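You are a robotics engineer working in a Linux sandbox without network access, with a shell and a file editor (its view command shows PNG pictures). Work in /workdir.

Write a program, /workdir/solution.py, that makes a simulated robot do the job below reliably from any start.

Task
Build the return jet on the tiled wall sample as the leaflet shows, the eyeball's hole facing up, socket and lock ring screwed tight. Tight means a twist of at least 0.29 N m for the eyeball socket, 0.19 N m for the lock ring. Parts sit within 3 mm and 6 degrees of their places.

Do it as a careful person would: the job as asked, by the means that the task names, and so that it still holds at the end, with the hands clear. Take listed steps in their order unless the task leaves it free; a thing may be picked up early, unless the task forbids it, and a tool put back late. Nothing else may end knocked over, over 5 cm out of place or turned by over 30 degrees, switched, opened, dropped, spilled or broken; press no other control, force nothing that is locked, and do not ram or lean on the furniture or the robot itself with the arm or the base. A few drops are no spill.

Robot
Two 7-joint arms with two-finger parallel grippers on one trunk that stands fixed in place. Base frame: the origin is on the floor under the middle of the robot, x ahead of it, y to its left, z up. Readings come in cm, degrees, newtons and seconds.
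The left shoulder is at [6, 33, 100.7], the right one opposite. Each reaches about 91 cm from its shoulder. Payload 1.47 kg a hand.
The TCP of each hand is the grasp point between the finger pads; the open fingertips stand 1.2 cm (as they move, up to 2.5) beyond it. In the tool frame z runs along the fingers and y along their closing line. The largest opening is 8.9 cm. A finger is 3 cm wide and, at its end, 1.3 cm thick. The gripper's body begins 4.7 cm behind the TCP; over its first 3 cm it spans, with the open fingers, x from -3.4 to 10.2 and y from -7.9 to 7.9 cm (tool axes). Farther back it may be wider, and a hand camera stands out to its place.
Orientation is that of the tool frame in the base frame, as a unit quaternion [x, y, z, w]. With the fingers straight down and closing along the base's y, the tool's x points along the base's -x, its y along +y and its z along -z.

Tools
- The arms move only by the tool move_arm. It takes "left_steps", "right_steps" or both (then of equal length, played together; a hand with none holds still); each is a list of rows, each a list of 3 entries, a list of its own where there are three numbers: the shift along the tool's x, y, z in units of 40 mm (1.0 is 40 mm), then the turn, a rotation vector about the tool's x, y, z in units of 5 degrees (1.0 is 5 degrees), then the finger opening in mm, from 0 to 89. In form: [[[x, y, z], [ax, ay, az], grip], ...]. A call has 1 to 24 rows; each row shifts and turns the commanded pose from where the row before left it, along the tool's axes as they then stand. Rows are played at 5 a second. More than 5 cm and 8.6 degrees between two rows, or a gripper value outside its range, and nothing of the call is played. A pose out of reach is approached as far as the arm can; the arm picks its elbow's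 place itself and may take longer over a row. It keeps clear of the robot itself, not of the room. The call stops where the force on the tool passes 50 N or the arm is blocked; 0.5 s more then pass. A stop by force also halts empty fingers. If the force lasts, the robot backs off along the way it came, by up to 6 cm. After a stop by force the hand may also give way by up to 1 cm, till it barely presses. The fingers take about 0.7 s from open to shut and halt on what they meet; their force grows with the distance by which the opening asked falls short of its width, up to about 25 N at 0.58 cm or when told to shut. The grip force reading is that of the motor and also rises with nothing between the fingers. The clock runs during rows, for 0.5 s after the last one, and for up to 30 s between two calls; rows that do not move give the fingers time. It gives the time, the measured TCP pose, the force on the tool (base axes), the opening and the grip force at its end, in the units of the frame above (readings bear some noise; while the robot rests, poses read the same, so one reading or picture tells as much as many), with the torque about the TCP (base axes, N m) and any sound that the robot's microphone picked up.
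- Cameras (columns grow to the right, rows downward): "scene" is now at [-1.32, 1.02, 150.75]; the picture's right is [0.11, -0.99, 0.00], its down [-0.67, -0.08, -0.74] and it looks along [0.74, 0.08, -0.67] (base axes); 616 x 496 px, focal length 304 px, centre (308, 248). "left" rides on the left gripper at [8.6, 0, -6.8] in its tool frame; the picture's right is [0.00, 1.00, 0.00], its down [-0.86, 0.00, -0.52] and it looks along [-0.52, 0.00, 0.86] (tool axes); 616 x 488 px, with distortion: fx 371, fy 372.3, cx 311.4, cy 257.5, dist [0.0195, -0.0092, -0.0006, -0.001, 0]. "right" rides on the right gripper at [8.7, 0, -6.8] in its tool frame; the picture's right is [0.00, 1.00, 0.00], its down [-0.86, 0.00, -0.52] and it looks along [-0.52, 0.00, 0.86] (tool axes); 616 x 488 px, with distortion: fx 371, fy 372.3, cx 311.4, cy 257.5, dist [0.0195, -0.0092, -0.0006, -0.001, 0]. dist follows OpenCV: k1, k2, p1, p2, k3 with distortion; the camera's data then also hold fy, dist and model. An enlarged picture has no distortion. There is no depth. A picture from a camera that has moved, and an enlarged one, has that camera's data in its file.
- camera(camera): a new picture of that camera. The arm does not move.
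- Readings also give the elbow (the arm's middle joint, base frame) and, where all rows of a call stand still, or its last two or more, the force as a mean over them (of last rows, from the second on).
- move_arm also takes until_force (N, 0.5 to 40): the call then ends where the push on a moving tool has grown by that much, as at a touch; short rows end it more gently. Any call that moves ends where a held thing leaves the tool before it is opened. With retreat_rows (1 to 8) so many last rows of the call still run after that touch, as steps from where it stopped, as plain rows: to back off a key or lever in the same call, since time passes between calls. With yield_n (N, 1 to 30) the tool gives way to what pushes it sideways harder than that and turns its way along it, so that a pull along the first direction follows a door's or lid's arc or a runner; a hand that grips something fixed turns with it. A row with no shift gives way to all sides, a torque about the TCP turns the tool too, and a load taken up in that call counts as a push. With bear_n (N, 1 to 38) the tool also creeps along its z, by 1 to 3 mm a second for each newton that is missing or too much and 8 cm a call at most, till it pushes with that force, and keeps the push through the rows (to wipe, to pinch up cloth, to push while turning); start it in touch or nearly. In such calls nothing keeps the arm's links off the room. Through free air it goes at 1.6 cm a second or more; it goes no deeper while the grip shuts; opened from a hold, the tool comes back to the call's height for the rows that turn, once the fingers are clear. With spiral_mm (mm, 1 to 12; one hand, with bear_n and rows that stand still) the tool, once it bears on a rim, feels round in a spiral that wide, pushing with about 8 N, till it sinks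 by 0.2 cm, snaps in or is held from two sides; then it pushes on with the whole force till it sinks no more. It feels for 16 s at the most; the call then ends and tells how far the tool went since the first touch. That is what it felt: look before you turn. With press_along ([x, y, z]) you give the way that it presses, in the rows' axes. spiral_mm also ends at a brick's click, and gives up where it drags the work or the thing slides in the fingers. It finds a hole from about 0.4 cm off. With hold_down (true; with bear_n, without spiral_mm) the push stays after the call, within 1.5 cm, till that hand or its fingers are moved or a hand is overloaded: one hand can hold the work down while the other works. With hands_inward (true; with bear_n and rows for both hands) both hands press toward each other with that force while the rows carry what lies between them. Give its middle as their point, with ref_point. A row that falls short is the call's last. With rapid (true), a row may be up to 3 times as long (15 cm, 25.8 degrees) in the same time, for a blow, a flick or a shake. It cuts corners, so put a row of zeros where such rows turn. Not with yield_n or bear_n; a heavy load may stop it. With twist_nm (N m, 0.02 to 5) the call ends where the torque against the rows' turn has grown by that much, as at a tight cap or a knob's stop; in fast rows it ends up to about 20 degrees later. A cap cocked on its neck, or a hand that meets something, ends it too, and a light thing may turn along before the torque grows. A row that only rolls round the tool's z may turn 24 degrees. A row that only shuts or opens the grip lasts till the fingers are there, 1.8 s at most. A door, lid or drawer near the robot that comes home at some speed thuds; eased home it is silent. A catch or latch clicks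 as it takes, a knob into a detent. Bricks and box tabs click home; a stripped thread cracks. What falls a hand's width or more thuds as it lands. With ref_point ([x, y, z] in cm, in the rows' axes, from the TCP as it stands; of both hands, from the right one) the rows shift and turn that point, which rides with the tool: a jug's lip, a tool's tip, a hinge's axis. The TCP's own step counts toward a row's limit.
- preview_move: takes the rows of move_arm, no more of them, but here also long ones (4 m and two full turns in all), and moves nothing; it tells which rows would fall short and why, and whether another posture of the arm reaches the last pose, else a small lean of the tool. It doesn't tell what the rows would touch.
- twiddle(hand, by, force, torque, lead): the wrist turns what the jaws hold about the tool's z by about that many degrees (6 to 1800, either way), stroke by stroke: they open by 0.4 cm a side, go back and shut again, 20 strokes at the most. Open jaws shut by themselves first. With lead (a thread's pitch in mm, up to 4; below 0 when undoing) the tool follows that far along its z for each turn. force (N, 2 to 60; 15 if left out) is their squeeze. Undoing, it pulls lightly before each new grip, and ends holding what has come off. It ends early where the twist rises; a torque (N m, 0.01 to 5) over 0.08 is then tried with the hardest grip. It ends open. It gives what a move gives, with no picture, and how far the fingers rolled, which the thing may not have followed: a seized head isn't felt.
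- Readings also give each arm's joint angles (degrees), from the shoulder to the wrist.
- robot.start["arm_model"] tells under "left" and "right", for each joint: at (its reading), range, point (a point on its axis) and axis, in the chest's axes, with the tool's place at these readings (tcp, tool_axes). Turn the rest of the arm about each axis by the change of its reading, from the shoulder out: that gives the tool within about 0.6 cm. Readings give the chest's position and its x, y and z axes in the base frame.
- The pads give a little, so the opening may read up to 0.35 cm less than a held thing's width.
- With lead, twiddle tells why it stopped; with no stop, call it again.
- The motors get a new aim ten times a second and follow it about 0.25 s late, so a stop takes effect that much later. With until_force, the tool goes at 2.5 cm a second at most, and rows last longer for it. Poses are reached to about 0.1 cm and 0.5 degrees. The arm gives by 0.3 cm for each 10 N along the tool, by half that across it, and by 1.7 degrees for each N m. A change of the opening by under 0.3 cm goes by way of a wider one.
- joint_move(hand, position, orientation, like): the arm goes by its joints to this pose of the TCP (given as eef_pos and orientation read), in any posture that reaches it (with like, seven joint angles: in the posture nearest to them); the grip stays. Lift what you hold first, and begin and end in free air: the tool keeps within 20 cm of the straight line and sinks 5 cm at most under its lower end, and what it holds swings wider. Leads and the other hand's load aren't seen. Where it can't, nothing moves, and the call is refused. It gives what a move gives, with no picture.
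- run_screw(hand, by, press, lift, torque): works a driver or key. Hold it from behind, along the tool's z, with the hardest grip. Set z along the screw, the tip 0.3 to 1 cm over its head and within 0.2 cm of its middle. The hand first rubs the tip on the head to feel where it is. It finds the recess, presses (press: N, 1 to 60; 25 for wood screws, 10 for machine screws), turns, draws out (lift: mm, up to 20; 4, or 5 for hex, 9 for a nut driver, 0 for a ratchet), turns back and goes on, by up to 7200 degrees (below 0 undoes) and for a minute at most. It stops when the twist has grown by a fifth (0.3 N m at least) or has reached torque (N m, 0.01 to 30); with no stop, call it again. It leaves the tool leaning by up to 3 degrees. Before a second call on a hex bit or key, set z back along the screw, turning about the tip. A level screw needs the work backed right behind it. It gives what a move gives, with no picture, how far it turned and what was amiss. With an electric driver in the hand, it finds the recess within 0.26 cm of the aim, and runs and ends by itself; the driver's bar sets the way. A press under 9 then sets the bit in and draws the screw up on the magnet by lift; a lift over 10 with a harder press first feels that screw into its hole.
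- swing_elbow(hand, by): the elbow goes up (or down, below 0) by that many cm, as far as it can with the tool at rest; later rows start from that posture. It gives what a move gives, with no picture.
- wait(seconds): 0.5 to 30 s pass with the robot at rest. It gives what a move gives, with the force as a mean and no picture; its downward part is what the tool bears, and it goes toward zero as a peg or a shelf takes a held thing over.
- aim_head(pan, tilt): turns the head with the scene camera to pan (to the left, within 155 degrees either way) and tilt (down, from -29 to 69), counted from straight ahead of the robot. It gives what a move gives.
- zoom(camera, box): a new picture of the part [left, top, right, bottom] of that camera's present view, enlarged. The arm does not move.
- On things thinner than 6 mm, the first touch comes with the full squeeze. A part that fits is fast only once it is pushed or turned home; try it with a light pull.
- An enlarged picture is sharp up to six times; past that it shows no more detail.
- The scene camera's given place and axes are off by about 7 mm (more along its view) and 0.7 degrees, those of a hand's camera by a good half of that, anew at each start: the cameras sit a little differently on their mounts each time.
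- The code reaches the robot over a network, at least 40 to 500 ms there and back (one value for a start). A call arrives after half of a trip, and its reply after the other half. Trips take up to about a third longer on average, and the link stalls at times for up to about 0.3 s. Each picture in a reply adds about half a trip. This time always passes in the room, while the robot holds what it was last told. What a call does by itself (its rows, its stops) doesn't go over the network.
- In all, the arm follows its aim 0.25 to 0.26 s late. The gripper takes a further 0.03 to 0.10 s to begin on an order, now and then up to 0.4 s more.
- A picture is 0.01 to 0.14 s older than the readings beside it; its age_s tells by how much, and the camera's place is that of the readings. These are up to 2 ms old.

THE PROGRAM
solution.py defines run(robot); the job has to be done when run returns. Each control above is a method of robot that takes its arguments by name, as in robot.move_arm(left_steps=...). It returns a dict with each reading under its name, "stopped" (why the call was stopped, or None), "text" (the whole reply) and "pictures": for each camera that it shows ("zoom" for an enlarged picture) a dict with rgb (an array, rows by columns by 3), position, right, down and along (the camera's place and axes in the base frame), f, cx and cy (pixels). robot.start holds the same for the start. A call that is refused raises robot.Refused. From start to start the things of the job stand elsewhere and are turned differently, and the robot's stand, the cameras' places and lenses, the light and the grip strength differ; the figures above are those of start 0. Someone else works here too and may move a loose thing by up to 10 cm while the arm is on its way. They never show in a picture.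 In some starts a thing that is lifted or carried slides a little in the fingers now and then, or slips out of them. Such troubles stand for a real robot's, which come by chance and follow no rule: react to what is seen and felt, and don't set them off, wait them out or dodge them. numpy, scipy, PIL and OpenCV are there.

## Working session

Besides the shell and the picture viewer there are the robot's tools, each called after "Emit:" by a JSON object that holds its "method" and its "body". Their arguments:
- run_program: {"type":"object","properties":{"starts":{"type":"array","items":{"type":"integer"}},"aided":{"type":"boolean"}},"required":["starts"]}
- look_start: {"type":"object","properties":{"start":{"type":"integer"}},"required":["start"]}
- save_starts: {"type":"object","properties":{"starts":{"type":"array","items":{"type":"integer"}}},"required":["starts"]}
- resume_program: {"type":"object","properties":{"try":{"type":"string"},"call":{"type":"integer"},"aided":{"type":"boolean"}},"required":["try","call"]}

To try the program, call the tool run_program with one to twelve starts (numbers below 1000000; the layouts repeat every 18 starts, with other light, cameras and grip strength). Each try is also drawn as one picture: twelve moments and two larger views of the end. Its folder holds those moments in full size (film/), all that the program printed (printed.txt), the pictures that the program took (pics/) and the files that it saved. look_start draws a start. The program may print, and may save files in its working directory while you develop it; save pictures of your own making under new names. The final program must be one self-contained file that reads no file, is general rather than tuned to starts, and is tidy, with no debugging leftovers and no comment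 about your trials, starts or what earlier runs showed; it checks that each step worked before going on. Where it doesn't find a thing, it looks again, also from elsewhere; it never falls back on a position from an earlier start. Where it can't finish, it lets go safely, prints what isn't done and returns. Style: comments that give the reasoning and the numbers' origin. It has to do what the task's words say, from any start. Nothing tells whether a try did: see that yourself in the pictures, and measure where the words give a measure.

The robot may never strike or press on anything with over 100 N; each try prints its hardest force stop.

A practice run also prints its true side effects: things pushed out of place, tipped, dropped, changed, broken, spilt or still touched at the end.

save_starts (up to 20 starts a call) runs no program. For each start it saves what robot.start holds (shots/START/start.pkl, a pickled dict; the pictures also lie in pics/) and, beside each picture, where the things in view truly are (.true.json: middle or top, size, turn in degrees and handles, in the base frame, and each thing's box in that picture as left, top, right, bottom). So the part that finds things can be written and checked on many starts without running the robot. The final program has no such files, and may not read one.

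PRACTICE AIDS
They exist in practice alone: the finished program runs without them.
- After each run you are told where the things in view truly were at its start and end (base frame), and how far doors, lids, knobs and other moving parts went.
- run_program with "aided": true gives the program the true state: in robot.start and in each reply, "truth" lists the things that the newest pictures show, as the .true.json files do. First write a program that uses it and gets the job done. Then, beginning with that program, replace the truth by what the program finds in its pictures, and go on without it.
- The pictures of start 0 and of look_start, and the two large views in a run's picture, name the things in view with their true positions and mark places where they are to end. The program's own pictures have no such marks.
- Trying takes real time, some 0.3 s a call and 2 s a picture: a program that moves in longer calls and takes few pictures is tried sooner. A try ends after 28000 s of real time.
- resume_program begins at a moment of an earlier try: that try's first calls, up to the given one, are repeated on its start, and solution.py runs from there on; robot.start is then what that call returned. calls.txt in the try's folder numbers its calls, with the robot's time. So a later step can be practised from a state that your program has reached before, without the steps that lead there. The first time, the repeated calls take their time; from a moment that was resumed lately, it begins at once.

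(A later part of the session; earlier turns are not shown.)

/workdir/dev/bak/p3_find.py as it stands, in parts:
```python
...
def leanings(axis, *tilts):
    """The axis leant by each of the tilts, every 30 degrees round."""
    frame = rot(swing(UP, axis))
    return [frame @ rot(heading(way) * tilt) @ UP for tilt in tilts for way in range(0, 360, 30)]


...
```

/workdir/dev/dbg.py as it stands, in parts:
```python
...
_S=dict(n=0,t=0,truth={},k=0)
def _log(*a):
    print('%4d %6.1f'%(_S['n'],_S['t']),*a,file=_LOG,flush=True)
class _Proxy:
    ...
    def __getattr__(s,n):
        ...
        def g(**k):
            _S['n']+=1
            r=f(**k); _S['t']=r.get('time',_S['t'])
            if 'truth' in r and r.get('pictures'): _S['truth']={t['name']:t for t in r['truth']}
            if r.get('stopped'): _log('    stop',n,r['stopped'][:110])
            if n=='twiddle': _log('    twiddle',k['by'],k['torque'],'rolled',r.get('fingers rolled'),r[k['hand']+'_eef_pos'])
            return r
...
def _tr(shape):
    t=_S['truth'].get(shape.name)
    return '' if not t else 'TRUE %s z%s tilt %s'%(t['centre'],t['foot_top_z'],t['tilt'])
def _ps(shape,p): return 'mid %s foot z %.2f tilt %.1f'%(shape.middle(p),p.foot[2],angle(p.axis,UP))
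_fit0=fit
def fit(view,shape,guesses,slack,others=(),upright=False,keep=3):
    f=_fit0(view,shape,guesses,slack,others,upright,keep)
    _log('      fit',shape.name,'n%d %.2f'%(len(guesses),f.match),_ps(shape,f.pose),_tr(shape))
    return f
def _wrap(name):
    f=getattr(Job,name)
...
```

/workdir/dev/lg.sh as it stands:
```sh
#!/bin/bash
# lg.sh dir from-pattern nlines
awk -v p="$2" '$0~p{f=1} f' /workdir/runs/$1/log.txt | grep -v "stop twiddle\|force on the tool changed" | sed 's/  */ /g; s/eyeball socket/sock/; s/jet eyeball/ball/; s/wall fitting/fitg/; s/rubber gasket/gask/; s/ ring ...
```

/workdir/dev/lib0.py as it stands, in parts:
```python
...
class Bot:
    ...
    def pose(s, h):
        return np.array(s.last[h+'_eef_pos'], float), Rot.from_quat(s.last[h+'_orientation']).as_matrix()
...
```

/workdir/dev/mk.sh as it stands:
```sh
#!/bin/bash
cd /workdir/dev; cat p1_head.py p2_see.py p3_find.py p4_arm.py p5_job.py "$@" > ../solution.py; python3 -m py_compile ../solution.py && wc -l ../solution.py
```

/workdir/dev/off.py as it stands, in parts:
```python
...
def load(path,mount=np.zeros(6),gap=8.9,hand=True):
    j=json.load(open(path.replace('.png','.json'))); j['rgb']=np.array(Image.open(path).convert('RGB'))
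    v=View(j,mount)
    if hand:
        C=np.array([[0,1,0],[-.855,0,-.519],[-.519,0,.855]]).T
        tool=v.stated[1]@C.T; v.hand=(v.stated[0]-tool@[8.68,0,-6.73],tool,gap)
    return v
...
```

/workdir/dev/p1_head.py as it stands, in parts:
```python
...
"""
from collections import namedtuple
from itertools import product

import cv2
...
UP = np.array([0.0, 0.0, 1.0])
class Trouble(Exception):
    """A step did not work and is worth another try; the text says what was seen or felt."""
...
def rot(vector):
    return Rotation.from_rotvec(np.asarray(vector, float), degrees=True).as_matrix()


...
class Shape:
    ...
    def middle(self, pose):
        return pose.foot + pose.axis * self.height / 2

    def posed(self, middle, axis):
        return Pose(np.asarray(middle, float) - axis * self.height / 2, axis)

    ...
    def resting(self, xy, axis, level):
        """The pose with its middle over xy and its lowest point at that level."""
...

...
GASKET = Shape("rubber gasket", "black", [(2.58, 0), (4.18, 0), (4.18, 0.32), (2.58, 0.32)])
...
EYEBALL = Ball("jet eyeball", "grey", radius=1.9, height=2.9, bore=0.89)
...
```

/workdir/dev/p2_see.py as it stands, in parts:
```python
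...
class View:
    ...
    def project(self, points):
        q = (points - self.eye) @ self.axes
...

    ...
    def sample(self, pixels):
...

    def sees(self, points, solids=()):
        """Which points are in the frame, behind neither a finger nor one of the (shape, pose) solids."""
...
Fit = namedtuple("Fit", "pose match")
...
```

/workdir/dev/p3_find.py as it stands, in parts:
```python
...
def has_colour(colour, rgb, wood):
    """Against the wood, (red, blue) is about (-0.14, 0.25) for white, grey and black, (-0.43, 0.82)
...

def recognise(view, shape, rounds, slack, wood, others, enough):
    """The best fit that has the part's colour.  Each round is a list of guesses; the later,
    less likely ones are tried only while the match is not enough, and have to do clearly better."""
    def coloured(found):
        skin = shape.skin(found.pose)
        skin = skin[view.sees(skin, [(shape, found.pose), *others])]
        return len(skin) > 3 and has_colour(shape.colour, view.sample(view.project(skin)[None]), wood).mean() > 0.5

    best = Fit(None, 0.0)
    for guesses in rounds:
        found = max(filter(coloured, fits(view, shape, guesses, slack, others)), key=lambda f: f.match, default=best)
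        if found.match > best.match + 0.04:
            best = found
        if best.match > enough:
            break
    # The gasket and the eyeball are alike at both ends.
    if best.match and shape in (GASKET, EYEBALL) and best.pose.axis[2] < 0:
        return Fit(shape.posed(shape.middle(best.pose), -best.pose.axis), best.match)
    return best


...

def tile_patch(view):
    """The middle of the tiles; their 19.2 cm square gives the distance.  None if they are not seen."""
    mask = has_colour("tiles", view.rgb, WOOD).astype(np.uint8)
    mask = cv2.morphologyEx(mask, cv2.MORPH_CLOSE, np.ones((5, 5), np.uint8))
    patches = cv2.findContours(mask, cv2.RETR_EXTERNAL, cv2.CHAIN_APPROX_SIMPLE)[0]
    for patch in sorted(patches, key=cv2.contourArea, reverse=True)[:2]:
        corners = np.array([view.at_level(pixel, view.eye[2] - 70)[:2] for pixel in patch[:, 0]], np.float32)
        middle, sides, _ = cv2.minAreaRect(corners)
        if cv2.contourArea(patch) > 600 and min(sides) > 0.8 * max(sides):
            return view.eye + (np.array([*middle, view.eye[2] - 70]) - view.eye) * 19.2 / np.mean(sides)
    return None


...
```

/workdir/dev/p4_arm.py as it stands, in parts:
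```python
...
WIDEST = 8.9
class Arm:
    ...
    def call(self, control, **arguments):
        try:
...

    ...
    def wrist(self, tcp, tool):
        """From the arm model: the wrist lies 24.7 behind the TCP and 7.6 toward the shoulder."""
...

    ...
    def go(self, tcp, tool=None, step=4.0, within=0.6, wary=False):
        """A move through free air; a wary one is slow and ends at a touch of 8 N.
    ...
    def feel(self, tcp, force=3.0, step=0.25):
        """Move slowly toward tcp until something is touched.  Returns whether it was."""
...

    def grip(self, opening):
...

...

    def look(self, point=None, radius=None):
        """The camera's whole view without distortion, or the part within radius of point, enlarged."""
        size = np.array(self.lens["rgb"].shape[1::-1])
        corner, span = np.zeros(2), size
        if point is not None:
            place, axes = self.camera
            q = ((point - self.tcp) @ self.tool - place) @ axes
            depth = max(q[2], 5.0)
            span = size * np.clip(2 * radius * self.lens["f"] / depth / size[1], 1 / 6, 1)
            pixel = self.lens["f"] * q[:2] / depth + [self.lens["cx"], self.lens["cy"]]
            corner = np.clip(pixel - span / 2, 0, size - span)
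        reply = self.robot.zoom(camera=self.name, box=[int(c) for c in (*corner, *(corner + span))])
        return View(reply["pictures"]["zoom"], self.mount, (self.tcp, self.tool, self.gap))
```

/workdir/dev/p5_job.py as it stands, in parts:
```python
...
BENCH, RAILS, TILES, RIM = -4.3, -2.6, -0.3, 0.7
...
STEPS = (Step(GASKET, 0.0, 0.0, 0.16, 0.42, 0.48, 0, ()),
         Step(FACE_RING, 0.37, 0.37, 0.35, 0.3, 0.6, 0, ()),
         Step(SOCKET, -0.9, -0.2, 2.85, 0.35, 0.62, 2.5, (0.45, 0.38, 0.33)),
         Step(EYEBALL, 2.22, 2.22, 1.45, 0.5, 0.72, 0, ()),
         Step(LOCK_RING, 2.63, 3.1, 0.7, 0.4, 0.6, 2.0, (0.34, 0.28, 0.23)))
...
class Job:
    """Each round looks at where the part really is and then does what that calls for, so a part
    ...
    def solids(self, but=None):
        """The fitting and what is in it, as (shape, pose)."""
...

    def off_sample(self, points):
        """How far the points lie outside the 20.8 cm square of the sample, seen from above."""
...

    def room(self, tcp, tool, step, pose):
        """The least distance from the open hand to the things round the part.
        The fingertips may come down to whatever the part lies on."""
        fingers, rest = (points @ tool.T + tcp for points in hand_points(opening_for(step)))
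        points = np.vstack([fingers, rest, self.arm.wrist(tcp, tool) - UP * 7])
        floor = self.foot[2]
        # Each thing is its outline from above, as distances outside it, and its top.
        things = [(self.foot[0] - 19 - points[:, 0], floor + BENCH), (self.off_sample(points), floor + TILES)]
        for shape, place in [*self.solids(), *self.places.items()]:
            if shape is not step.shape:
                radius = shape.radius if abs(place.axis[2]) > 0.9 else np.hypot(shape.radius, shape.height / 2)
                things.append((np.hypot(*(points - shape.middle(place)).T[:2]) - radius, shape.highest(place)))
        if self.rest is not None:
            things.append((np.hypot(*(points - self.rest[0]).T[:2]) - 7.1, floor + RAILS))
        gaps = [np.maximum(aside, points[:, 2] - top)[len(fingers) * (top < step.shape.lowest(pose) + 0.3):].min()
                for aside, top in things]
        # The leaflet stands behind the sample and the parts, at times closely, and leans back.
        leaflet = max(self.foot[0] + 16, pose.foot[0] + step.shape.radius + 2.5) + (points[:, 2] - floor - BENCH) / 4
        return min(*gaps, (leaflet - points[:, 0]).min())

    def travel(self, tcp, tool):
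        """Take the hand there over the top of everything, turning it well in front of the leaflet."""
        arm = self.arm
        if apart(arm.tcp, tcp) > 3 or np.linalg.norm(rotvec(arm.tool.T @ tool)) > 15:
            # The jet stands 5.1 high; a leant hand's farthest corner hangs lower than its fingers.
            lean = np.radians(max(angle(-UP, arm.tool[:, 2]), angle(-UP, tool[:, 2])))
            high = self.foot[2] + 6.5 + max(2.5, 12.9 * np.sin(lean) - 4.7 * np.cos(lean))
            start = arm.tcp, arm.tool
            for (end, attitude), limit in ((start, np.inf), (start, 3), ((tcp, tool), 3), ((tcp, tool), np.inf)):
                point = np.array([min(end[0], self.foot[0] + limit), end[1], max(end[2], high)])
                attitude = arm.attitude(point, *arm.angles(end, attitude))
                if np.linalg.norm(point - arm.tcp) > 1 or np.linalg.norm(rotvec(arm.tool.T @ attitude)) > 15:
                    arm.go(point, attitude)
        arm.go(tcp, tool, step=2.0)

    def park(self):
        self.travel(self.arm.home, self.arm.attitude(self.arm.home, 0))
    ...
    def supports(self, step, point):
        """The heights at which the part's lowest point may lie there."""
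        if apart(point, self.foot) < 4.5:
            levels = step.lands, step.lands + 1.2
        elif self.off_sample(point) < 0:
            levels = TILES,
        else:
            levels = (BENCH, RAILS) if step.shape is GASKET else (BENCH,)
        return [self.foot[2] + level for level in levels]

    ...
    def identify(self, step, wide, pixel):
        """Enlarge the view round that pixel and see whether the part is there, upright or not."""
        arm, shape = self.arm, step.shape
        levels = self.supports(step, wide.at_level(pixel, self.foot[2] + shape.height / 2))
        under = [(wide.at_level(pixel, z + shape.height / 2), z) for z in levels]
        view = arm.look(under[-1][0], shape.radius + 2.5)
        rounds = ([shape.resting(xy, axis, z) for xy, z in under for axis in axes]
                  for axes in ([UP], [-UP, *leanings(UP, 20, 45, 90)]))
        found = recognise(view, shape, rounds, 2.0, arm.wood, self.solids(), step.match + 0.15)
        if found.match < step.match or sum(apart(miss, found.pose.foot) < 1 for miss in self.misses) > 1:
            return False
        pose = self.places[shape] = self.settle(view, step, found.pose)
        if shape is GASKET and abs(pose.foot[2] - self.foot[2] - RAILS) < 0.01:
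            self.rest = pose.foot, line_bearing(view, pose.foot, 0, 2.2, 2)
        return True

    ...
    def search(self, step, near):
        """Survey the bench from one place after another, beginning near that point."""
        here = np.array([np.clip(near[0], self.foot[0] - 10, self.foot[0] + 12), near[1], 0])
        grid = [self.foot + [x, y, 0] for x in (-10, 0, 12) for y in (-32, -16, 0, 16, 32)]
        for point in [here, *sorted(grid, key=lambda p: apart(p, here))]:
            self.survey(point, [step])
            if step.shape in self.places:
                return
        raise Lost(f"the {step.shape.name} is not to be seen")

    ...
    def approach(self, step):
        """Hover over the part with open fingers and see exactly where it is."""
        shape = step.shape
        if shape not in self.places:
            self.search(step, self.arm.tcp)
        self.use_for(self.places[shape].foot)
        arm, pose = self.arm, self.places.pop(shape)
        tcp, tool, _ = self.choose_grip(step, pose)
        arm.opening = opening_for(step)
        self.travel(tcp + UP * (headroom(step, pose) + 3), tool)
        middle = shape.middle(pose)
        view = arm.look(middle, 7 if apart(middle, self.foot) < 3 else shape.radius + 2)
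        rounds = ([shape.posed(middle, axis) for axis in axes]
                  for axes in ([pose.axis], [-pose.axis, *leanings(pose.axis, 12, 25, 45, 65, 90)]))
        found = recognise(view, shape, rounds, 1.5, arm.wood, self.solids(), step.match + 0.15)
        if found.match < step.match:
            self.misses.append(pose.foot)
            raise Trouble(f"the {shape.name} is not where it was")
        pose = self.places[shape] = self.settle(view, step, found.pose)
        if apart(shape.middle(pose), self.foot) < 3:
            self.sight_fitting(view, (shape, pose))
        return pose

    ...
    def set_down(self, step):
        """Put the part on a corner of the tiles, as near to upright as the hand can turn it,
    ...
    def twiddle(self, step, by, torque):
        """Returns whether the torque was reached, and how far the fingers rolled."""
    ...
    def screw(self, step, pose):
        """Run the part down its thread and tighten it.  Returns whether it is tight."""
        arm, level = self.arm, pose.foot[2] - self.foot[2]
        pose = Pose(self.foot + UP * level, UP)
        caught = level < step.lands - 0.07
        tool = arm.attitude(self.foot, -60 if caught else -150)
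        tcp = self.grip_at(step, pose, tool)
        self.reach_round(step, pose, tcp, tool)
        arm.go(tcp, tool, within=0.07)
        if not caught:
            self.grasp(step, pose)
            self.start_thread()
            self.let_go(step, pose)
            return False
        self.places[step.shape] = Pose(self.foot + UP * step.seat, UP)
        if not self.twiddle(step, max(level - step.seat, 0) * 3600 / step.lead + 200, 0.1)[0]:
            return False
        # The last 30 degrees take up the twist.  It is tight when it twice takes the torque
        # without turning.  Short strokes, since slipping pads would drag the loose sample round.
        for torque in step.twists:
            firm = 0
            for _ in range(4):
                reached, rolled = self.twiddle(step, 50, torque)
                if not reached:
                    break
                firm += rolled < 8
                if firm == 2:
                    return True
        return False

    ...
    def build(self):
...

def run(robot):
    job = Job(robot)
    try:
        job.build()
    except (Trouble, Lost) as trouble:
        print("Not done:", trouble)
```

View /workdir/tmp/a.png

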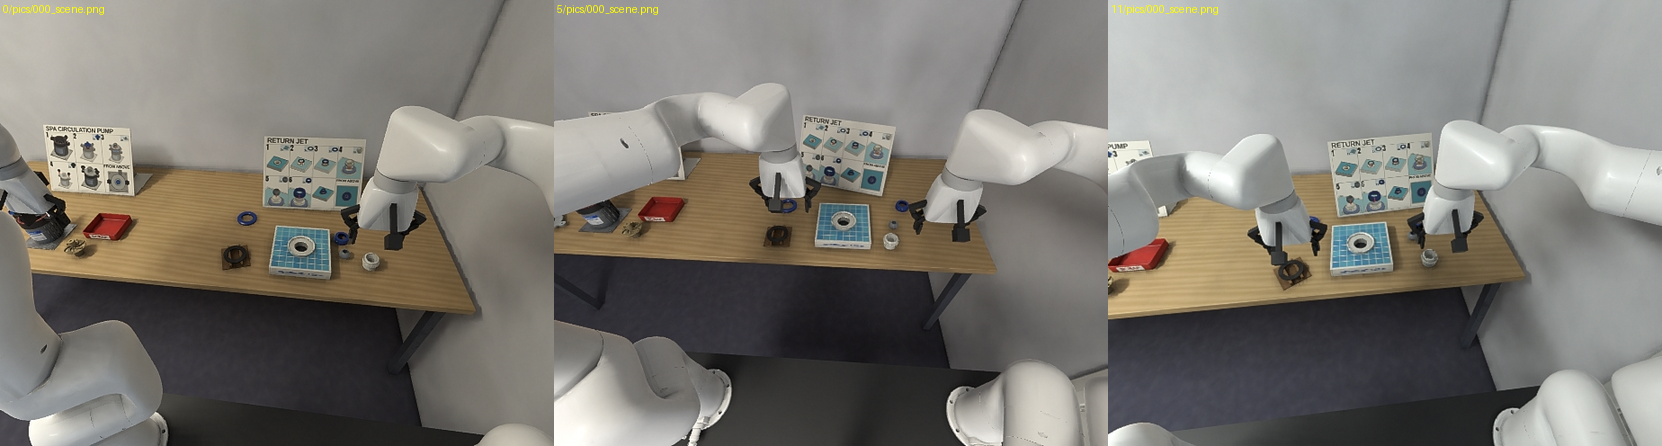

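```bash
cd /workdir/dev; python3 - <<'E'
s=open('p3_find.py').read()
a=s.index('def recognise'); b=s.index('def tile_patch')
s=s[:a]+'''def recognise(view, shape, axis, guesses, slack, wood, others, enough):
    """The best fit that has the part's colour; guesses(axis) are the poses to try with an axis.

    The likely axis is tried first, then upside down, then all round if the match is not enough yet.
    A less likely way has to do clearly better.
    """
    def coloured(found):
        skin = shape.skin(found.pose)
        skin = skin[view.sees(skin, [(shape, found.pose), *others])]
        return len(skin) > 3 and has_colour(shape.colour, view.sample(view.project(skin)[None]), wood).mean() > 0.5

    best = Fit(None, 0.0)
    for axes in ([axis], [-axis], [axis, -axis, *leanings(axis, 12, 30, 53, 77, 100, 125, 150, 168)]):
        if len(axes) == 1 or best.match < enough:
            found = fits(view, shape, [guess for way in axes for guess in guesses(way)], slack, others)
            found = max(filter(coloured, found), key=lambda f: f.match, default=best)
            if found.match > best.match + 0.04:
                best = found
    # The gasket and the eyeball are alike at both ends.
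    if best.match and shape in (GASKET, EYEBALL) and best.pose.axis[2] < 0:
        return Fit(shape.posed(shape.middle(best.pose), -best.pose.axis), best.match)
    return best


'''+s[b:]
open('p3_find.py','w').write(s)

s=open('p5_job.py').read()
def rep(a,b):
    global s
    assert s.count(a)==1,(s.count(a),a)
    s=s.replace(a,b)
rep('''        rounds = ([shape.resting(xy, axis, z) for xy, z in under for axis in axes]
                  for axes in ([UP], [-UP, *leanings(UP, 20, 45, 90)]))
        found = recognise(view, shape, rounds, 2.0, arm.wood, self.solids(), step.match + 0.15)
''','''        found = recognise(view, shape, UP, lambda axis: [shape.resting(xy, axis, z) for xy, z in under],
                          2.0, arm.wood, self.solids(), step.match + 0.15)
''')
rep('''        rounds = ([shape.posed(middle, axis) for axis in axes]
                  for axes in ([pose.axis], [-pose.axis, *leanings(pose.axis, 12, 25, 45, 65, 90)]))
        found = recognise(view, shape, rounds, 1.5, arm.wood, self.solids(), step.match + 0.15)
''','''        found = recognise(view, shape, pose.axis, lambda axis: [shape.posed(middle, axis)],
                          1.5, arm.wood, self.solids(), step.match + 0.15)
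''')
rep('''        elif self.off_sample(point) < 0:
            levels = TILES,
''','''        elif self.off_sample(point) < 1:
            levels = (TILES, BENCH) if self.off_sample(point) > -1.5 else (TILES,)
''')
rep('''        here = np.array([np.clip(near[0], self.foot[0] - 10, self.foot[0] + 12), near[1], 0])
        grid = [self.foot + [x, y, 0] for x in (-10, 0, 12) for y in (-32, -16, 0, 16, 32)]
''','''        here = self.foot + np.clip(near - self.foot, [-4, -28, 0], [10, 28, 0])
        grid = [self.foot + [x, y, 0] for x in (-4, 10) for y in (-28, -14, 0, 14, 28)]
''')
rep('''        points = np.vstack([fingers, rest, self.arm.wrist(tcp, tool) - UP * 7])
''','''        points = np.vstack([fingers, rest, self.arm.wrist(tcp, tool) - 7 * np.eye(3)])
''')
rep('''        return min(*gaps, (leaflet - points[:, 0]).min())
''','''        # The bench ends at a wall some 57 to the right of the sample.
        return min(*gaps, (leaflet - points[:, 0]).min(), points[:, 1].min() - self.foot[1] + 54)
''')
rep('''                    arm.go(point, attitude)
        arm.go(tcp, tool, step=2.0)
''','''                    arm.go(point, attitude)
                    arm.raise_elbow()
        arm.go(tcp, tool, step=2.0)
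''')
rep('''        if not self.twiddle(step, max(level - step.seat, 0) * 3600 / step.lead + 200, 0.1)[0]:
            return False
''','''        due = max(level - step.seat, 0) * 3600 / step.lead
        reached, rolled = self.twiddle(step, due + 200, 0.1)
        if reached and rolled < due - 400 and self.twiddle(step, due - rolled, 0.1)[1] < 60:
            # It binds over a turn short of its seat.  Forcing it would spoil the thread.
            arm.call("twiddle", hand=arm.name, by=-(step.lands - level) * 3600 / step.lead - rolled - 400, lead=-step.lead)
            raise Trouble(f"the {step.shape.name} is cross-threaded")
        if not reached or rolled < due - 400:
            return False
''')
a=s.index('def run(robot)')
s=s[:a].rstrip()+'''

    def give_up(self, step):
        """Put down what is held, open the hand and take it clear."""
        arm = self.arm
        if self.held is not None:
            with suppress(Trouble):
                self.set_down(step)
        if self.held is not None:
            with suppress(Trouble):
                arm.feel(arm.tcp - UP * 15)
        with suppress(Trouble):
            arm.grip(WIDEST)
            if self.foot is not None:
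                self.park()


def run(robot):
    job = Job(robot)
    try:
        job.build()
    except (Trouble, Lost) as trouble:
        undone = [step for step in STEPS if step.shape not in job.fitted]
        job.give_up((undone or STEPS)[0])
        print(f"Giving up: {trouble}.  Not fitted: {', '.join(step.shape.name for step in undone) or 'nothing'}.")
'''
open('p5_job.py','w').write(s)

s=open('p1_head.py').read()
rep("from collections import namedtuple\n","from collections import namedtuple\nfrom contextlib import suppress\n")
open('p1_head.py','w').write(s)

s=open('p4_arm.py').read()
rep('''    def look(self''','''    def raise_elbow(self):
        """Moves with a leant hand can leave the elbow far out to the side, where the wall is."""
        if self.side * (self.reply[self.name + "_elbow"][1] - self.shoulder[1]) > 10:
            self.call("swing_elbow", hand=self.name, by=15)

    def look(self''')
open('p4_arm.py','w').write(s)

s=open('dbg.py').read()
rep('''            if r.get('stopped'): _log''','''            e=r.get('right_elbow')
            if e and (e[1]<-43 and abs(e[1]-_S.get('e',0))>2 or n=='swing_elbow'): _S['e']=e[1]; _log('    elbow',n,e,r['right_joint angles'])
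            if r.get('stopped'): _log''')
rep('''_fit0=fit
def fit(view,shape,guesses,slack,others=(),upright=False,keep=3):
    f=_fit0(view,shape,guesses,slack,others,upright,keep)
    _log('      fit',shape.name,'n%d %.2f'%(len(guesses),f.match),_ps(shape,f.pose),_tr(shape))
    return f
''','''_fit0=fits
def fits(view,shape,guesses,slack,others=(),upright=False):
    F=_fit0(view,shape,guesses,slack,others,upright); f=max(F,key=lambda f:f.match)
    if f.match>0.45: _log('      fit',shape.name,'n%d %.2f'%(len(guesses),f.match),_ps(shape,f.pose),_tr(shape))
    else: _log('      low',shape.name,'n%d %.2f'%(len(guesses),f.match))
    return F
''')
open('dbg.py','w').write(s)
E
cat > x2.py <<'E'
# drop experiments: the first time each part is carried, it is let go in a set way
_DROPS=None
_carry=Job.carry
def _c(self,step,point):
    todo=_DROPS.get(step.shape.name)
    if todo:
        off,lean=todo.pop(0); a=self.arm; sh=step.shape
        tgt=self.foot+np.array(off,float)
        _carry(self,step,tgt)
        tool=rot(lean)@a.tool
        a.go(tgt-tool@sh.middle(self.held),tool,step=1.5,wary=True)
        a.grip(8.9); a.go(a.tcp+UP*2); _log('#### DROPPED',sh.name,off,lean)
        raise Trouble('dropped')
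    _carry(self,step,point)
Job.carry=_c
_run2=run
def run(robot):
    global _DROPS
    _DROPS=_PLAN(robot)
    _run2(robot)
E
cat > x3.py <<'E'
def _PLAN(robot):
    k=robot.start['left_eef_pos'][1]>50
    if k: return {'rubber gasket':[((0,11.8,2),(0,0,0))],'face ring':[((0,11.5,2.3),(0,0,0))],'eyeball socket':[((0,-11,4),(0,0,0))],'jet eyeball':[((-3,-7,3),(0,35,0))],'lock ring':[((0,-11,3),(0,0,0))]}
    return {'rubber gasket':[((0,5,2.2),(0,0,0))],'face ring':[((0.8,1,2.6),(0,0,0))],'eyeball socket':[((0.5,-1.5,5),(0,0,0))],'jet eyeball':[((0,-1.5,6.5),(0,0,0))],'lock ring':[((0,-1.5,7.5),(0,0,0))]}
E
./mk.sh dbg.py x2.py x3.py; python3 - <<'E'
import pickle
for s in range(18): print(s,pickle.load(open('/workdir/shots/%d/start.pkl'%s,'rb'))['left_eef_pos'],end=' ')
E
```

```text
1353 ../solution.py
0 [44.48, 67.41, 103.25] 1 [42.48, 18.34, 101.04] 2 [45.07, 66.73, 104.1] 3 [48.89, 21.5, 100.28] 4 [40.7, 22.0, 109.26] 5 [43.96, 14.5, 106.42] 6 [42.31, 18.73, 104.46] 7 [42.2, 19.04, 103.94] 8 [42.39, 18.58, 106.14] 9 [48.23, 22.92, 99.6] 10 [43.25, 16.48, 106.41] 11 [43.72, 15.13, 101.48] 12 [44.2, 13.76, 106.34] 13 [37.78, 10.26, 107.0] 14 [43.51, 15.75, 99.65] 15 [44.62, 12.31, 100.76] 16 [36.67, 13.78, 110.07] 17 [45.74, 65.96, 99.13] 
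```

Emit:
{"method": "run_program", "body": {"starts": [0,8], "aided": true}}

```text
start 0: the program ran to its end; ended at 765 s after 377 calls; force stops 0; side effects: none; picture: runs/023_start0/film.png
truly, at the start (base frame, cm): rubber gasket middle [61.4, 23.7, 75.9], turned -72.0 degrees; face ring middle [82.7, 23.5, 74.5], turned -96.0 degrees; jet eyeball middle [66.1, -15.9, 75.4], turned -114.0 degrees; eyeball socket middle [62.7, -24.5, 76.2], turned -103.0 degrees; lock ring middle [74.3, -15.3, 75.1], turned -94.0 degrees; scaled impeller middle [57.0, 82.0, 77.5], turned -90.0 degrees; scrap tray middle [70.5, 78.0, 75.7], turned -90.0 degrees; tiled wall sample middle [65.5, 0.0, 76.5], turned -90.0 degrees
truly, at the end (base frame, cm): rubber gasket middle [65.5, -0.1, 78.5], turned -89.0 degrees; face ring middle [65.5, 0.0, 79.2], turned -115.0 degrees; jet eyeball middle [65.5, 0.0, 81.9], turned -142.0 degrees; eyeball socket middle [65.5, 0.0, 79.6], turned 60.0 degrees; lock ring middle [65.5, 0.0, 82.0], turned 4.0 degrees; gasket rest middle [61.4, 23.7, 74.8], turned -72.0 degrees
Looking again: dropped.
The rubber gasket is in place.
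Looking again: dropped.
The face ring is in place.
Looking again: dropped.
The eyeball socket is in place.
Looking again: the right hand does not get to [63.8 -6.9 83. ].
The jet eyeball is in place.
Looking again: dropped.
Looking again: the lock ring is not where it was.
The lock ring is in place.

start 8: the program ran to its end; ended at 325 s after 201 calls; force stops 0; side effects: none; picture: runs/023_start8/film.png
truly, at the start (base frame, cm): rubber gasket middle [56.4, 22.3, 75.9], turned -87.0 degrees; face ring middle [74.6, 25.2, 74.5], turned -96.0 degrees; jet eyeball middle [65.8, -17.7, 75.4], turned -109.0 degrees; eyeball socket middle [56.7, -17.8, 76.2], turned -90.0 degrees; lock ring middle [69.9, -28.2, 75.1], turned -114.0 degrees; gasket rest middle [56.4, 22.3, 74.8], turned -87.0 degrees; tiled wall sample middle [65.5, 0.0, 76.5], turned -90.0 degrees
truly, at the end (base frame, cm): rubber gasket middle [65.8, 4.8, 79.0], turned -102.0 degrees; face ring middle [74.6, 25.2, 74.5], turned -96.0 degrees; jet eyeball middle [65.8, -17.7, 75.4], turned -109.0 degrees; eyeball socket middle [56.7, -17.8, 76.2], turned -90.0 degrees; lock ring middle [69.9, -28.2, 75.1], turned -114.0 degrees; gasket rest middle [56.4, 22.3, 74.8], turned -87.0 degrees
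Looking again: dropped.
Looking again: the rubber gasket is not where it was.
Looking again: the rubber gasket is not where it was.
Giving up: the rubber gasket is not to be seen.  Not fitted: rubber gasket, face ring, eyeball socket, jet eyeball, lock ring.
```

```bash
cd /workdir/dev; ./lg.sh 023_start8 "DROPPED" 45; echo; ./lg.sh 023_start0 "install rubber" 400 | grep -v " low \|fitg\|reached\|twiddle" | cut -c1-140
```

```text
 68 106.5 #### DROPPED gask (0, 5, 2.2) (0, 0, 0)
 68 106.5 !! TROUBLE dropped
 68 106.5 recover gask left
 69 107.3 find_fitting left
 73 112.0 fit fitg n1 0.70 mid [65.48 -0.07 78.66] foot z 78.31 tilt 0.0 
 73 112.0 search gask left
 73 112.0 survey left
 77 114.7 low gask n2 0.41
 77 114.7 low gask n2 0.40
 77 114.7 low gask n164 0.44
 78 114.7 low gask n2 0.40
 78 114.7 low gask n2 0.41
 78 114.7 fit gask n164 0.49 mid [65.5 0.02 78.71] foot z 78.86 tilt 165.7 TRUE [65.6, 5.1, 79.0] z[77.9, 80.1] tilt 11
 78 114.7 survey left
 82 124.8 low gask n2 0.33
 82 124.8 low gask n2 0.31
 82 124.8 low gask n164 0.44
 83 124.8 low gask n2 0.38
 83 124.8 low gask n2 0.36
 83 124.8 fit gask n164 0.49 mid [66.12 0.07 74.27] foot z 74.43 tilt 168.5 TRUE [65.6, 5.1, 79.0] z[77.9, 80.1] tilt 11
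 83 124.8 approach gask left
 83 124.8 grip [66.12 0.09 75.29] roll -30 lean 0.8 room -4.03
 86 137.6 low gask n1 0.39
 86 137.6 fit gask n1 0.46 mid [64.97 -0.24 75.32] foot z 75.48 tilt 173.5 TRUE [65.6, 5.1, 79.0] z[77.9, 80.1] tilt 11
 86 137.6 fit gask n82 0.49 mid [65.45 -0.16 75.05] foot z 74.99 tilt 67.7 TRUE [65.6, 5.1, 79.0] z[77.9, 80.1] tilt 11
 86 137.6 !! TROUBLE the gask is not where it was
 86 137.6 recover gask left
 87 141.0 find_fitting left
 92 145.6 fit fitg n1 0.71 mid [65.49 -0.09 78.66] foot z 78.31 tilt 0.0 
 92 145.6 search gask left
 92 145.6 survey left
 96 148.2 low gask n2 0.33
 96 148.2 low gask n2 0.36
 96 148.2 low gask n164 0.45
 97 148.2 low gask n2 0.37
 97 148.2 low gask n2 0.32
 97 148.2 fit gask n164 0.74 mid [65.73 0.02 75.65] foot z 75.49 tilt 2.1 TRUE [65.6, 5.1, 79.0] z[77.9, 80.1] tilt 11
 97 148.2 survey left
 101 158.0 low gask n2 0.36
 101 158.0 low gask n2 0.36
 101 158.0 fit gask n164 0.88 mid [66.04 0.05 76.22] foot z 76.06 tilt 8.7 TRUE [65.6, 5.1, 79.0] z[77.9, 80.1] tilt 11
 102 158.0 low gask n2 0.29
 102 158.0 low gask n2 0.31
 102 158.0 fit gask n164 0.89 mid [66.04 0.05 76.18] foot z 76.33 tilt 171.4 TRUE [65.6, 5.1, 79.0] z[77.9, 80.1] tilt 11
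 102 158.0 survey left

 52 83.9 === install gask
 52 83.9 approach gask left
 52 83.9 grip [61.43 23.71 76.87] roll -20 lean 0.0 room 2.45
 55 89.5 fit gask n1 0.81 mid [61.37 23.74 75.86] foot z 75.70 tilt 0.4 TRUE [61.4, 23.7, 75.9] z[75.7, 76.1] tilt 0
 55 89.5 fit gask n1 0.80 mid [61.37 23.74 75.86] foot z 76.02 tilt 179.7 TRUE [61.4, 23.7, 75.9] z[75.7, 76.1] tilt 0
 55 89.5 pick gask left
 55 89.5 grip [61.37 23.74 76.87] roll -20 lean 0.0 room 2.45
 64 100.7 fit gask n1 0.85 mid [61.36 23.67 80.16] foot z 80.00 tilt 0.7 TRUE [61.5, 23.7, 80.2] z[80.0, 80.4] tilt 0
 64 100.7 held [-0.2 -0.02 1.19] skew 0.9 gap 8.28
 64 100.7 insert gask left
 69 107.7 #### DROPPED gask (0, 11.8, 2) (0, 0, 0)
 69 107.7 !! TROUBLE dropped
 69 107.7 recover gask left
 70 108.6 find_fitting left
 74 114.0 search gask left
 74 114.0 survey left
 78 118.3 fit gask n164 0.95 mid [65.44 10.97 77.46] foot z 77.37 tilt 56.4 TRUE [65.5, 11.0, 77.5] z[73.4, 81.7] tilt 56
 78 118.3 approach gask left
 78 118.3 grip [65.43 11.2 79.09] roll 70 lean 60.0 room 0.03
 81 128.1 fit gask n1 0.83 mid [65.43 11.07 77.43] foot z 77.34 tilt 56.2 TRUE [65.5, 11.0, 77.5] z[73.4, 81.7] tilt 56
 81 128.1 fit gask n1 0.83 mid [65.43 11.07 77.43] foot z 77.52 tilt 123.8 TRUE [65.5, 11.0, 77.5] z[73.4, 81.7] tilt 56
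 81 128.1 pick gask left
 81 128.1 grip [65.43 11.3 79.05] roll 70 lean 60.0 room 0.11
 88 140.9 fit gask n1 0.84 mid [65.6 11.04 83.59] foot z 83.51 tilt 56.8 TRUE [65.6, 11.0, 83.6] z[79.5, 87.8] tilt 57
 88 140.9 held [-1.17 0.06 1.41] skew 2.5 gap 8.26
 88 140.9 insert gask left
 92 146.7 fit gask n1 0.79 mid [65.5 -0.05 82.4 ] foot z 82.24 tilt 0.5 TRUE [65.5, -0.1, 82.4] z[82.2, 82.7] tilt 0
 92 146.7 held [-1.1 0.05 1.5 ] skew 2.6 gap 8.26
 97 151.1 fit gask n1 0.81 mid [65.52 0.03 80.38] foot z 80.22 tilt 0.1 TRUE [65.6, 0.0, 80.4] z[80.2, 80.6] tilt 0
 97 151.1 held [-1.13 0.05 1.36] skew 2.6 gap 8.26
 98 154.2 letgo [ 0.08 -0.03 0.88]
 99 155.3 approach gask left
 99 155.3 grip [65.45 0. 79.77] roll 0 lean 0.2 room -0.32
 103 160.8 fit gask n1 0.61 mid [65.5 0.01 78.45] foot z 78.29 tilt 1.7 TRUE [65.6, -0.1, 78.5] z[78.3, 78.7] tilt 0
 103 160.8 fit gask n1 0.60 mid [65.5 0.01 78.45] foot z 78.61 tilt 178.3 TRUE [65.6, -0.1, 78.5] z[78.3, 78.7] tilt 0
 103 160.8 fit gask n82 0.62 mid [65.51 0.01 78.49] foot z 78.65 tilt 177.7 TRUE [65.6, -0.1, 78.5] z[78.3, 78.7] tilt 0
 103 160.8 === install face
 103 160.8 approach face left
 103 160.8 grip [83.23 23.35 76.03] roll 0 lean 30.0 room 1.64
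 108 172.4 fit face n1 0.90 mid [82.61 23.51 74.51] foot z 74.00 tilt 0.1 TRUE [82.7, 23.5, 74.5] z[74.0, 75.1] tilt 0
 108 172.4 fit face n1 0.89 mid [82.61 23.5 74.23] foot z 74.74 tilt 179.3 TRUE [82.7, 23.5, 74.5] z[74.0, 75.1] tilt 0
 108 172.4 pick face left
 108 172.4 grip [83.03 23.45 76.03] roll 0 lean 30.0 room 1.63
 115 183.0 fit face n1 0.91 mid [82.74 23.48 80.48] foot z 79.97 tilt 0.1 TRUE [82.9, 23.4, 80.5] z[79.9, 81.0] tilt 0
 115 183.0 held [-1.41 -0.04 1.52] skew 30.4 gap 8.37
 115 183.0 insert face left
 120 191.2 #### DROPPED face (0, 11.5, 2.3) (0, 0, 0)
 120 191.2 !! TROUBLE dropped
 120 191.2 recover face left
 121 192.1 find_fitting left
 125 195.3 search face left
 125 195.3 survey left
 129 198.3 fit face n82 0.89 mid [65.47 13.01 76.78] foot z 76.37 tilt 36.5 TRUE [65.5, 13.0, 76.9] z[73.4, 80.3] tilt 36
 129 198.3 approach face left
 129 198.3 grip [65.33 12.72 78.3 ] roll 78 lean 40.3 room 0.63
 132 208.2 fit face n1 0.86 mid [65.44 13.1 76.8 ] foot z 76.39 tilt 36.4 TRUE [65.5, 13.0, 76.9] z[73.4, 80.3] tilt 36
 132 208.2 fit face n1 0.76 mid [65.44 12.95 76.61] foot z 77.02 tilt 144.5 TRUE [65.5, 13.0, 76.9] z[73.4, 80.3] tilt 36
 132 208.2 pick face left
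 132 208.2 grip [65.35 13.06 78.36] roll 78 lean 50.1 room 0.98
 140 221.8 fit face n1 0.86 mid [65.5 13.02 82.8 ] foot z 82.39 tilt 36.7 TRUE [65.5, 13.0, 82.8] z[79.4, 86.3] tilt 37
 140 221.8 held [-1.3 0.04 1.52] skew 13.5 gap 8.29
 140 221.8 insert face left
 144 227.4 fit face n1 0.88 mid [65.54 -0.17 82.58] foot z 82.07 tilt 0.4 TRUE [65.6, -0.2, 82.5] z[81.9, 83.1] tilt 0
 144 227.4 held [-1.21 0.02 1.49] skew 13.5 gap 8.29
 146 229.4 fit face n1 0.90 mid [65.45 0.06 80.23] foot z 79.72 tilt 0.4 TRUE [65.5, 0.0, 80.2] z[79.6, 80.8] tilt 0
 146 229.4 held [-1.25 0.04 1.51] skew 13.5 gap 8.29
 147 232.0 letgo [ 0.06 -0.05 0.77]
 148 233.0 approach face left
 148 233.0 grip [65.48 0.03 80.15] roll 0 lean 0.1 room -0.08
 152 238.9 fit face n1 0.91 mid [65.44 -0.02 79.24] foot z 78.73 tilt 0.1 TRUE [65.5, -0.1, 79.2] z[78.7, 79.8] tilt 0
 152 238.9 fit face n1 0.78 mid [65.42 -0.01 78.98] foot z 79.49 tilt 179.1 TRUE [65.5, -0.1, 79.2] z[78.7, 79.8] tilt 0
 152 238.9 === install sock
 152 238.9 approach sock left
 155 244.9 grip [ 62.68 -24.45 78.63] roll 0 lean 0.0 room 2.42
 158 249.7 fit sock n1 0.92 mid [ 62.73 -24.44 76.16] foot z 73.97 tilt 0.1 TRUE [62.7, -24.5, 76.2] z[74.0, 78.4] tilt 0
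 158 249.7 fit sock n1 0.50 mid [ 62.99 -24.37 75.88] foot z 78.07 tilt 177.9 TRUE [62.7, -24.5, 76.2] z[74.0, 78.4] tilt 0
 158 249.7 pick sock right
 158 249.7 grip [ 62.75 -24.43 78.66] roll 0 lean 0.0 room 2.45
 166 263.4 fit sock n1 0.94 mid [ 62.62 -24.3 82.4 ] foot z 80.21 tilt 0.1 TRUE [62.6, -24.3, 82.4] z[80.2, 84.6] tilt 0
 166 263.4 held [-0.02 0. 4.65] skew 0.4 gap 5.71
 166 263.4 insert sock right
 172 271.8 #### DROPPED sock (0, -11, 4) (0, 0, 0)
 172 271.8 !! TROUBLE dropped
 172 271.8 recover sock right
 173 272.7 find_fitting right
 176 275.1 search sock right
 176 275.1 survey right
 180 278.1 fit sock n82 0.65 mid [ 64.57 -13.19 76.17] foot z 75.75 tilt 78.9 TRUE [64.5, -13.3, 76.7] z[72.8, 80.7] tilt 77
 180 278.1 approach sock right
 180 278.1 grip [ 64.64 -14.76 78.33] roll -75 lean 60.0 room 0.27
 183 289.2 fit sock n1 0.71 mid [ 64.56 -13.28 76.72] foot z 76.22 tilt 76.8 TRUE [64.5, -13.3, 76.7] z[72.8, 80.7] tilt 77
 183 289.2 fit sock n1 0.48 mid [ 64.57 -13.26 76.15] foot z 76.64 tilt 103.0 TRUE [64.5, -13.3, 76.7] z[72.8, 80.7] tilt 77
 183 289.2 fit sock n82 0.77 mid [ 64.56 -13.29 76.71] foot z 76.20 tilt 76.6 TRUE [64.5, -13.3, 76.7] z[72.8, 80.7] tilt 77
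 183 289.2 pick sock right
 183 289.2 grip [ 64.58 -14.86 78.89] roll -75 lean 60.0 room 0.47
 189 304.7 fit sock n1 0.75 mid [ 64.46 -13.27 82.67] foot z 82.13 tilt 75.8 TRUE [64.4, -13.3, 82.7] z[78.8, 86.7] tilt 77
 189 304.7 fit sock n22 0.76 mid [ 64.46 -13.29 82.7 ] foot z 82.19 tilt 76.7 TRUE [64.4, -13.3, 82.7] z[78.8, 86.7] tilt 77
 189 304.7 held [-0.47 0.06 4.71] skew 16.6 gap 5.66
 189 304.7 set_down sock right
 193 309.3 fit sock n1 0.73 mid [58.76 -6.75 83.69] foot z 83.13 tilt 75.2 TRUE [58.8, -6.7, 83.8] z[79.5, 88.0] tilt 76
 193 309.3 fit sock n22 0.76 mid [58.76 -6.76 83.72] foot z 83.19 tilt 76.1 TRUE [58.8, -6.7, 83.8] z[79.5, 88.0] tilt 76
 193 309.3 held [-0.47 -0.01 4.73] skew 16.6 gap 5.66
 197 319.5 letgo [-6.58 -6.67 -0.21]
 198 320.5 approach sock right
 198 320.5 grip [58.79 -6.72 82.66] roll -60 lean 0.0 room 1.61
 202 325.6 fit sock n1 0.93 mid [58.91 -6.57 80.2 ] foot z 78.01 tilt 0.1 TRUE [58.9, -6.6, 80.2] z[78.0, 82.4] tilt 0
 202 325.6 pick sock right
 202 325.6 grip [58.91 -6.58 82.66] roll -60 lean 0.0 room 1.44
 208 334.9 fit sock n1 0.95 mid [58.85 -6.57 82.68] foot z 80.49 tilt 0.0 TRUE [58.8, -6.6, 82.7] z[80.5, 84.9] tilt 0
 208 334.9 held [0.19 0.01 4.59] skew 0.5 gap 5.64
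 208 334.9 insert sock right
 211 340.4 fit sock n1 0.90 mid [65.58 0.03 83.27] foot z 81.08 tilt 0.2 TRUE [65.6, 0.0, 83.3] z[81.0, 85.5] tilt 0
 211 340.4 held [ 0.16 -0.01 4.6 ] skew 0.6 gap 5.64
 216 344.8 fit sock n1 0.91 mid [65.64 0.01 81. ] foot z 78.81 tilt 0.4 TRUE [65.6, 0.0, 81.0] z[78.8, 83.3] tilt 1
 216 344.8 held [0.07 0.05 4.66] skew 0.9 gap 5.64
 219 355.9 start_thread [-0.09 0.06 -0.45] [-3.1, -2.4, 3.2]
 219 355.9 letgo [-0.07 0.05 -0.45]
 220 357.4 approach sock right
 220 357.4 grip [65.54 0. 82.76] roll 110 lean 0.4 room 1.20
 224 361.6 fit sock n1 0.88 mid [65.54 0.01 80.08] foot z 77.89 tilt 0.2 TRUE [65.5, 0.0, 80.1] z[77.9, 82.3] tilt 0
 224 361.6 screw sock right
 234 465.0 approach sock right
 234 465.0 grip [65.54 0.02 82.06] roll 25 lean 0.0 room 0.53
 236 466.8 fit sock n1 0.82 mid [65.5 0.01 79.55] foot z 77.36 tilt 0.1 TRUE [65.5, 0.0, 79.6] z[77.4, 81.8] tilt 0
 236 466.8 === install ball
 236 466.8 approach ball right
 236 466.8 grip [ 66.13 -15.87 77.35] roll -50 lean 0.0 room 1.21
 239 472.2 fit ball n1 0.68 mid [ 66.86 -17.73 75.8 ] foot z 74.36 tilt 2.5 TRUE [66.7, -18.1, 75.4] z[74.0, 76.9] tilt 0
 239 472.2 fit ball n1 0.69 mid [ 66.86 -17.73 75.8 ] foot z 77.25 tilt 177.5 TRUE [66.7, -18.1, 75.4] z[74.0, 76.9] tilt 0
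 239 472.2 fit ball n82 1.00 mid [ 66.7 -18.1 75.42] foot z 73.97 tilt 0.1 TRUE [66.7, -18.1, 75.4] z[74.0, 76.9] tilt 0
 239 472.2 pick ball right
 239 472.2 grip [ 66.71 -18.07 77.38] roll -50 lean 0.0 room 1.55
 245 484.8 fit ball n1 0.91 mid [ 66.79 -18.18 81.29] foot z 79.84 tilt 0.5 TRUE [66.8, -18.1, 81.4] z[79.9, 82.8] tilt 0
 245 484.8 held [-0.12 -0.02 3.6 ] skew 0.6 gap 3.74
 245 484.8 insert ball right
 252 493.8 !! TROUBLE the right hand does not get to [63.8 -6.9 83. ]
 252 493.8 recover ball right
 252 493.8 find_fitting right
 259 501.6 insert ball right
 262 504.9 fit ball n1 0.92 mid [65.52 -0.08 85.03] foot z 83.58 tilt 0.2 TRUE [65.5, -0.1, 85.1] z[83.6, 86.5] tilt 0
 262 504.9 held [-0.05 -0.02 3.56] skew 0.3 gap 3.74
 265 507.7 fit ball n1 0.92 mid [65.54 0.04 82.76] foot z 81.31 tilt 0.7 TRUE [65.5, 0.0, 82.8] z[81.4, 84.3] tilt 1
 265 507.7 held [-0.06 0. 3.57] skew 0.4 gap 3.74
 266 510.3 letgo [-0.11 0.16 2.38]
 267 511.3 approach ball right
 267 511.3 grip [65.53 -0.01 83.9 ] roll 0 lean 0.7 room -0.16
 269 513.0 fit ball n1 0.80 mid [65.6 0.02 81.95] foot z 80.50 tilt 2.9 TRUE [65.5, 0.0, 81.9] z[80.4, 83.4] tilt 2
 269 513.0 fit ball n1 0.80 mid [65.61 0.02 81.95] foot z 83.40 tilt 177.0 TRUE [65.5, 0.0, 81.9] z[80.4, 83.4] tilt 2
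 269 513.0 fit ball n82 0.80 mid [65.61 0.02 81.95] foot z 83.40 tilt 177.0 TRUE [65.5, 0.0, 81.9] z[80.4, 83.4] tilt 2
 269 513.0 wipe_upright right
 274 524.6 approach ball right
 274 524.6 grip [65.6 0.02 83.88] roll 0 lean 0.0 room -0.15
 276 526.3 fit ball n1 0.79 mid [65.53 0.01 81.89] foot z 80.44 tilt 0.5 TRUE [65.5, 0.0, 81.9] z[80.5, 83.4] tilt 0
 276 526.3 fit ball n1 0.79 mid [65.53 0.01 81.89] foot z 83.34 tilt 179.5 TRUE [65.5, 0.0, 81.9] z[80.5, 83.4] tilt 0
 276 526.3 fit ball n82 0.78 mid [65.63 0.05 81.99] foot z 80.54 tilt 2.0 TRUE [65.5, 0.0, 81.9] z[80.5, 83.4] tilt 0
 276 526.3 === install lock
 276 526.3 approach lock right
 276 526.3 grip [ 74.31 -15.27 76.43] roll -80 lean 0.0 room 0.85
 280 535.3 fit lock n1 0.86 mid [ 74.3 -15.31 75.04] foot z 73.94 tilt 0.3 TRUE [74.3, -15.3, 75.1] z[74.0, 76.2] tilt 0
 280 535.3 pick lock right
 280 535.3 grip [ 74.29 -15.26 76.46] roll -80 lean 0.0 room 0.88
 287 547.0 fit lock n1 0.90 mid [ 74.29 -15.32 81.08] foot z 79.98 tilt 0.5 TRUE [74.3, -15.3, 81.1] z[80.0, 82.3] tilt 0
 287 547.0 held [-0.08 0.03 2.41] skew 0.5 gap 5.69
 287 547.0 insert lock right
 293 556.5 #### DROPPED lock (0, -11, 3) (0, 0, 0)
 293 556.5 !! TROUBLE dropped
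 293 556.5 recover lock right
 294 557.4 find_fitting right
 298 562.8 search lock right
 298 562.8 survey right
 302 565.8 fit lock n1 0.53 mid [ 65.52 -18.9 75.64] foot z 74.54 tilt 0.3 TRUE [65.5, -18.9, 75.1] z[74.0, 76.3] tilt 180
 302 565.8 fit lock n1 0.69 mid [ 65.51 -18.93 74.71] foot z 75.81 tilt 178.2 TRUE [65.5, -18.9, 75.1] z[74.0, 76.3] tilt 180
 302 565.8 fit lock n82 0.69 mid [ 65.57 -19.03 74.4 ] foot z 75.50 tilt 178.9 TRUE [65.5, -18.9, 75.1] z[74.0, 76.3] tilt 180
 302 565.8 approach lock right
 302 565.8 grip [ 65.83 -19.74 77.11] roll -101 lean 60.0 room 0.82
 305 579.0 fit lock n1 0.61 mid [ 65.47 -18.86 75.11] foot z 76.21 tilt 177.8 TRUE [65.5, -18.9, 75.1] z[74.0, 76.3] tilt 180
 305 579.0 fit lock n82 0.62 mid [ 65.47 -18.86 75.13] foot z 76.23 tilt 177.8 TRUE [65.5, -18.9, 75.1] z[74.0, 76.3] tilt 180
 305 579.0 pick lock right
 305 579.0 grip [ 65.79 -19.67 77.51] roll -103 lean 60.0 room 2.40
 311 594.0 fit lock n1 0.61 mid [ 65.4 -18.64 81.2 ] foot z 82.30 tilt 177.1 TRUE [65.4, -18.7, 81.2] z[80.0, 82.3] tilt 180
 311 594.0 fit lock n22 0.63 mid [ 65.42 -18.74 81.15] foot z 82.25 tilt 177.2 TRUE [65.4, -18.7, 81.2] z[80.0, 82.3] tilt 180
 311 594.0 held [-0.81 0.03 1.21] skew 122.6 gap 5.76
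 311 594.0 set_down lock right
 315 599.6 fit lock n1 0.65 mid [58.78 -6.67 86.01] foot z 87.09 tilt 168.7 TRUE [58.7, -6.7, 85.9] z[84.0, 87.9] tilt 167
 315 599.6 fit lock n22 0.65 mid [58.78 -6.67 86.01] foot z 87.09 tilt 168.7 TRUE [58.7, -6.7, 85.9] z[84.0, 87.9] tilt 167
 315 599.6 held [-0.68 0.08 1.3 ] skew 119.2 gap 5.76
 319 611.2 letgo [-6.64 -6.53 1.66]
 320 612.2 approach lock right
 320 612.2 grip [58.81 -6.73 80.46] roll -50 lean 0.0 room 1.74
 324 620.4 fit lock n82 0.63 mid [61.41 -7.24 79.43] foot z 80.14 tilt 129.9 TRUE [56.4, -6.9, 79.2] z[78.0, 80.4] tilt 2
 324 620.4 !! TROUBLE the lock is not where it was
 324 620.4 recover lock right
 325 625.2 find_fitting right
 329 629.7 search lock right
 329 629.7 survey right
 333 632.6 fit lock n2 0.98 mid [56.37 -6.92 79.07] foot z 77.97 tilt 1.5 TRUE [56.4, -6.9, 79.2] z[78.0, 80.4] tilt 2
 333 632.6 approach lock right
 333 632.6 grip [56.39 -6.91 80.46] roll 0 lean 0.0 room 1.74
 336 636.9 fit lock n1 0.84 mid [56.39 -6.91 79.15] foot z 78.05 tilt 1.8 TRUE [56.4, -6.9, 79.2] z[78.0, 80.4] tilt 2
 336 636.9 pick lock right
 336 636.9 grip [56.32 -6.95 80.46] roll 0 lean 0.0 room 1.74
 342 646.7 fit lock n1 0.85 mid [56.3 -6.91 81.69] foot z 80.59 tilt 2.1 TRUE [56.3, -6.9, 81.8] z[80.5, 83.0] tilt 2
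 342 646.7 held [ 0.06 -0.01 2.37] skew 2.1 gap 5.73
 342 646.7 insert lock right
 348 656.8 fit lock n1 0.81 mid [65.68 0.03 85.55] foot z 84.45 tilt 0.3 TRUE [65.6, 0.0, 85.6] z[84.4, 86.7] tilt 1
 348 656.8 held [0.02 0.01 2.35] skew 2.2 gap 5.73
 353 661.4 fit lock n1 0.87 mid [65.6 0. 83.38] foot z 82.28 tilt 0.3 TRUE [65.6, 0.0, 83.4] z[82.3, 84.6] tilt 0
 353 661.4 held [0.02 0.01 2.37] skew 2.1 gap 5.73
 356 672.7 start_thread [-0.02 0.01 2.91] [-7.1, -2.6, 3.7]
 356 672.7 letgo [-0.02 -0. 2.91]
 357 674.1 approach lock right
 357 674.1 grip [65.49 0.01 83.86] roll 60 lean 0.6 room 0.73
 361 681.0 fit lock n1 0.83 mid [65.46 0.04 82.3 ] foot z 81.20 tilt 0.2 TRUE [65.5, 0.0, 82.4] z[81.2, 83.5] tilt 0
 361 681.0 screw lock right
 369 753.0 approach lock right
 369 753.0 grip [65.5 0.02 83.39] roll 20 lean 0.0 room 0.74
 373 759.2 fit lock n1 0.79 mid [65.49 -0.01 81.97] foot z 80.87 tilt 0.1 TRUE [65.5, 0.0, 82.0] z[80.9, 83.2] tilt 0
 377 764.7 FINAL [65.5, -0.1, 78.5] z[78.3, 78.7] tilt 0 | [65.5, 0.0, 79.2] z[78.7, 79.8] tilt 0 | [65.5, 0.0, 79.6] z[77.4, 81.8] tilt 0 |
 377 764.7 END cpu 83
```

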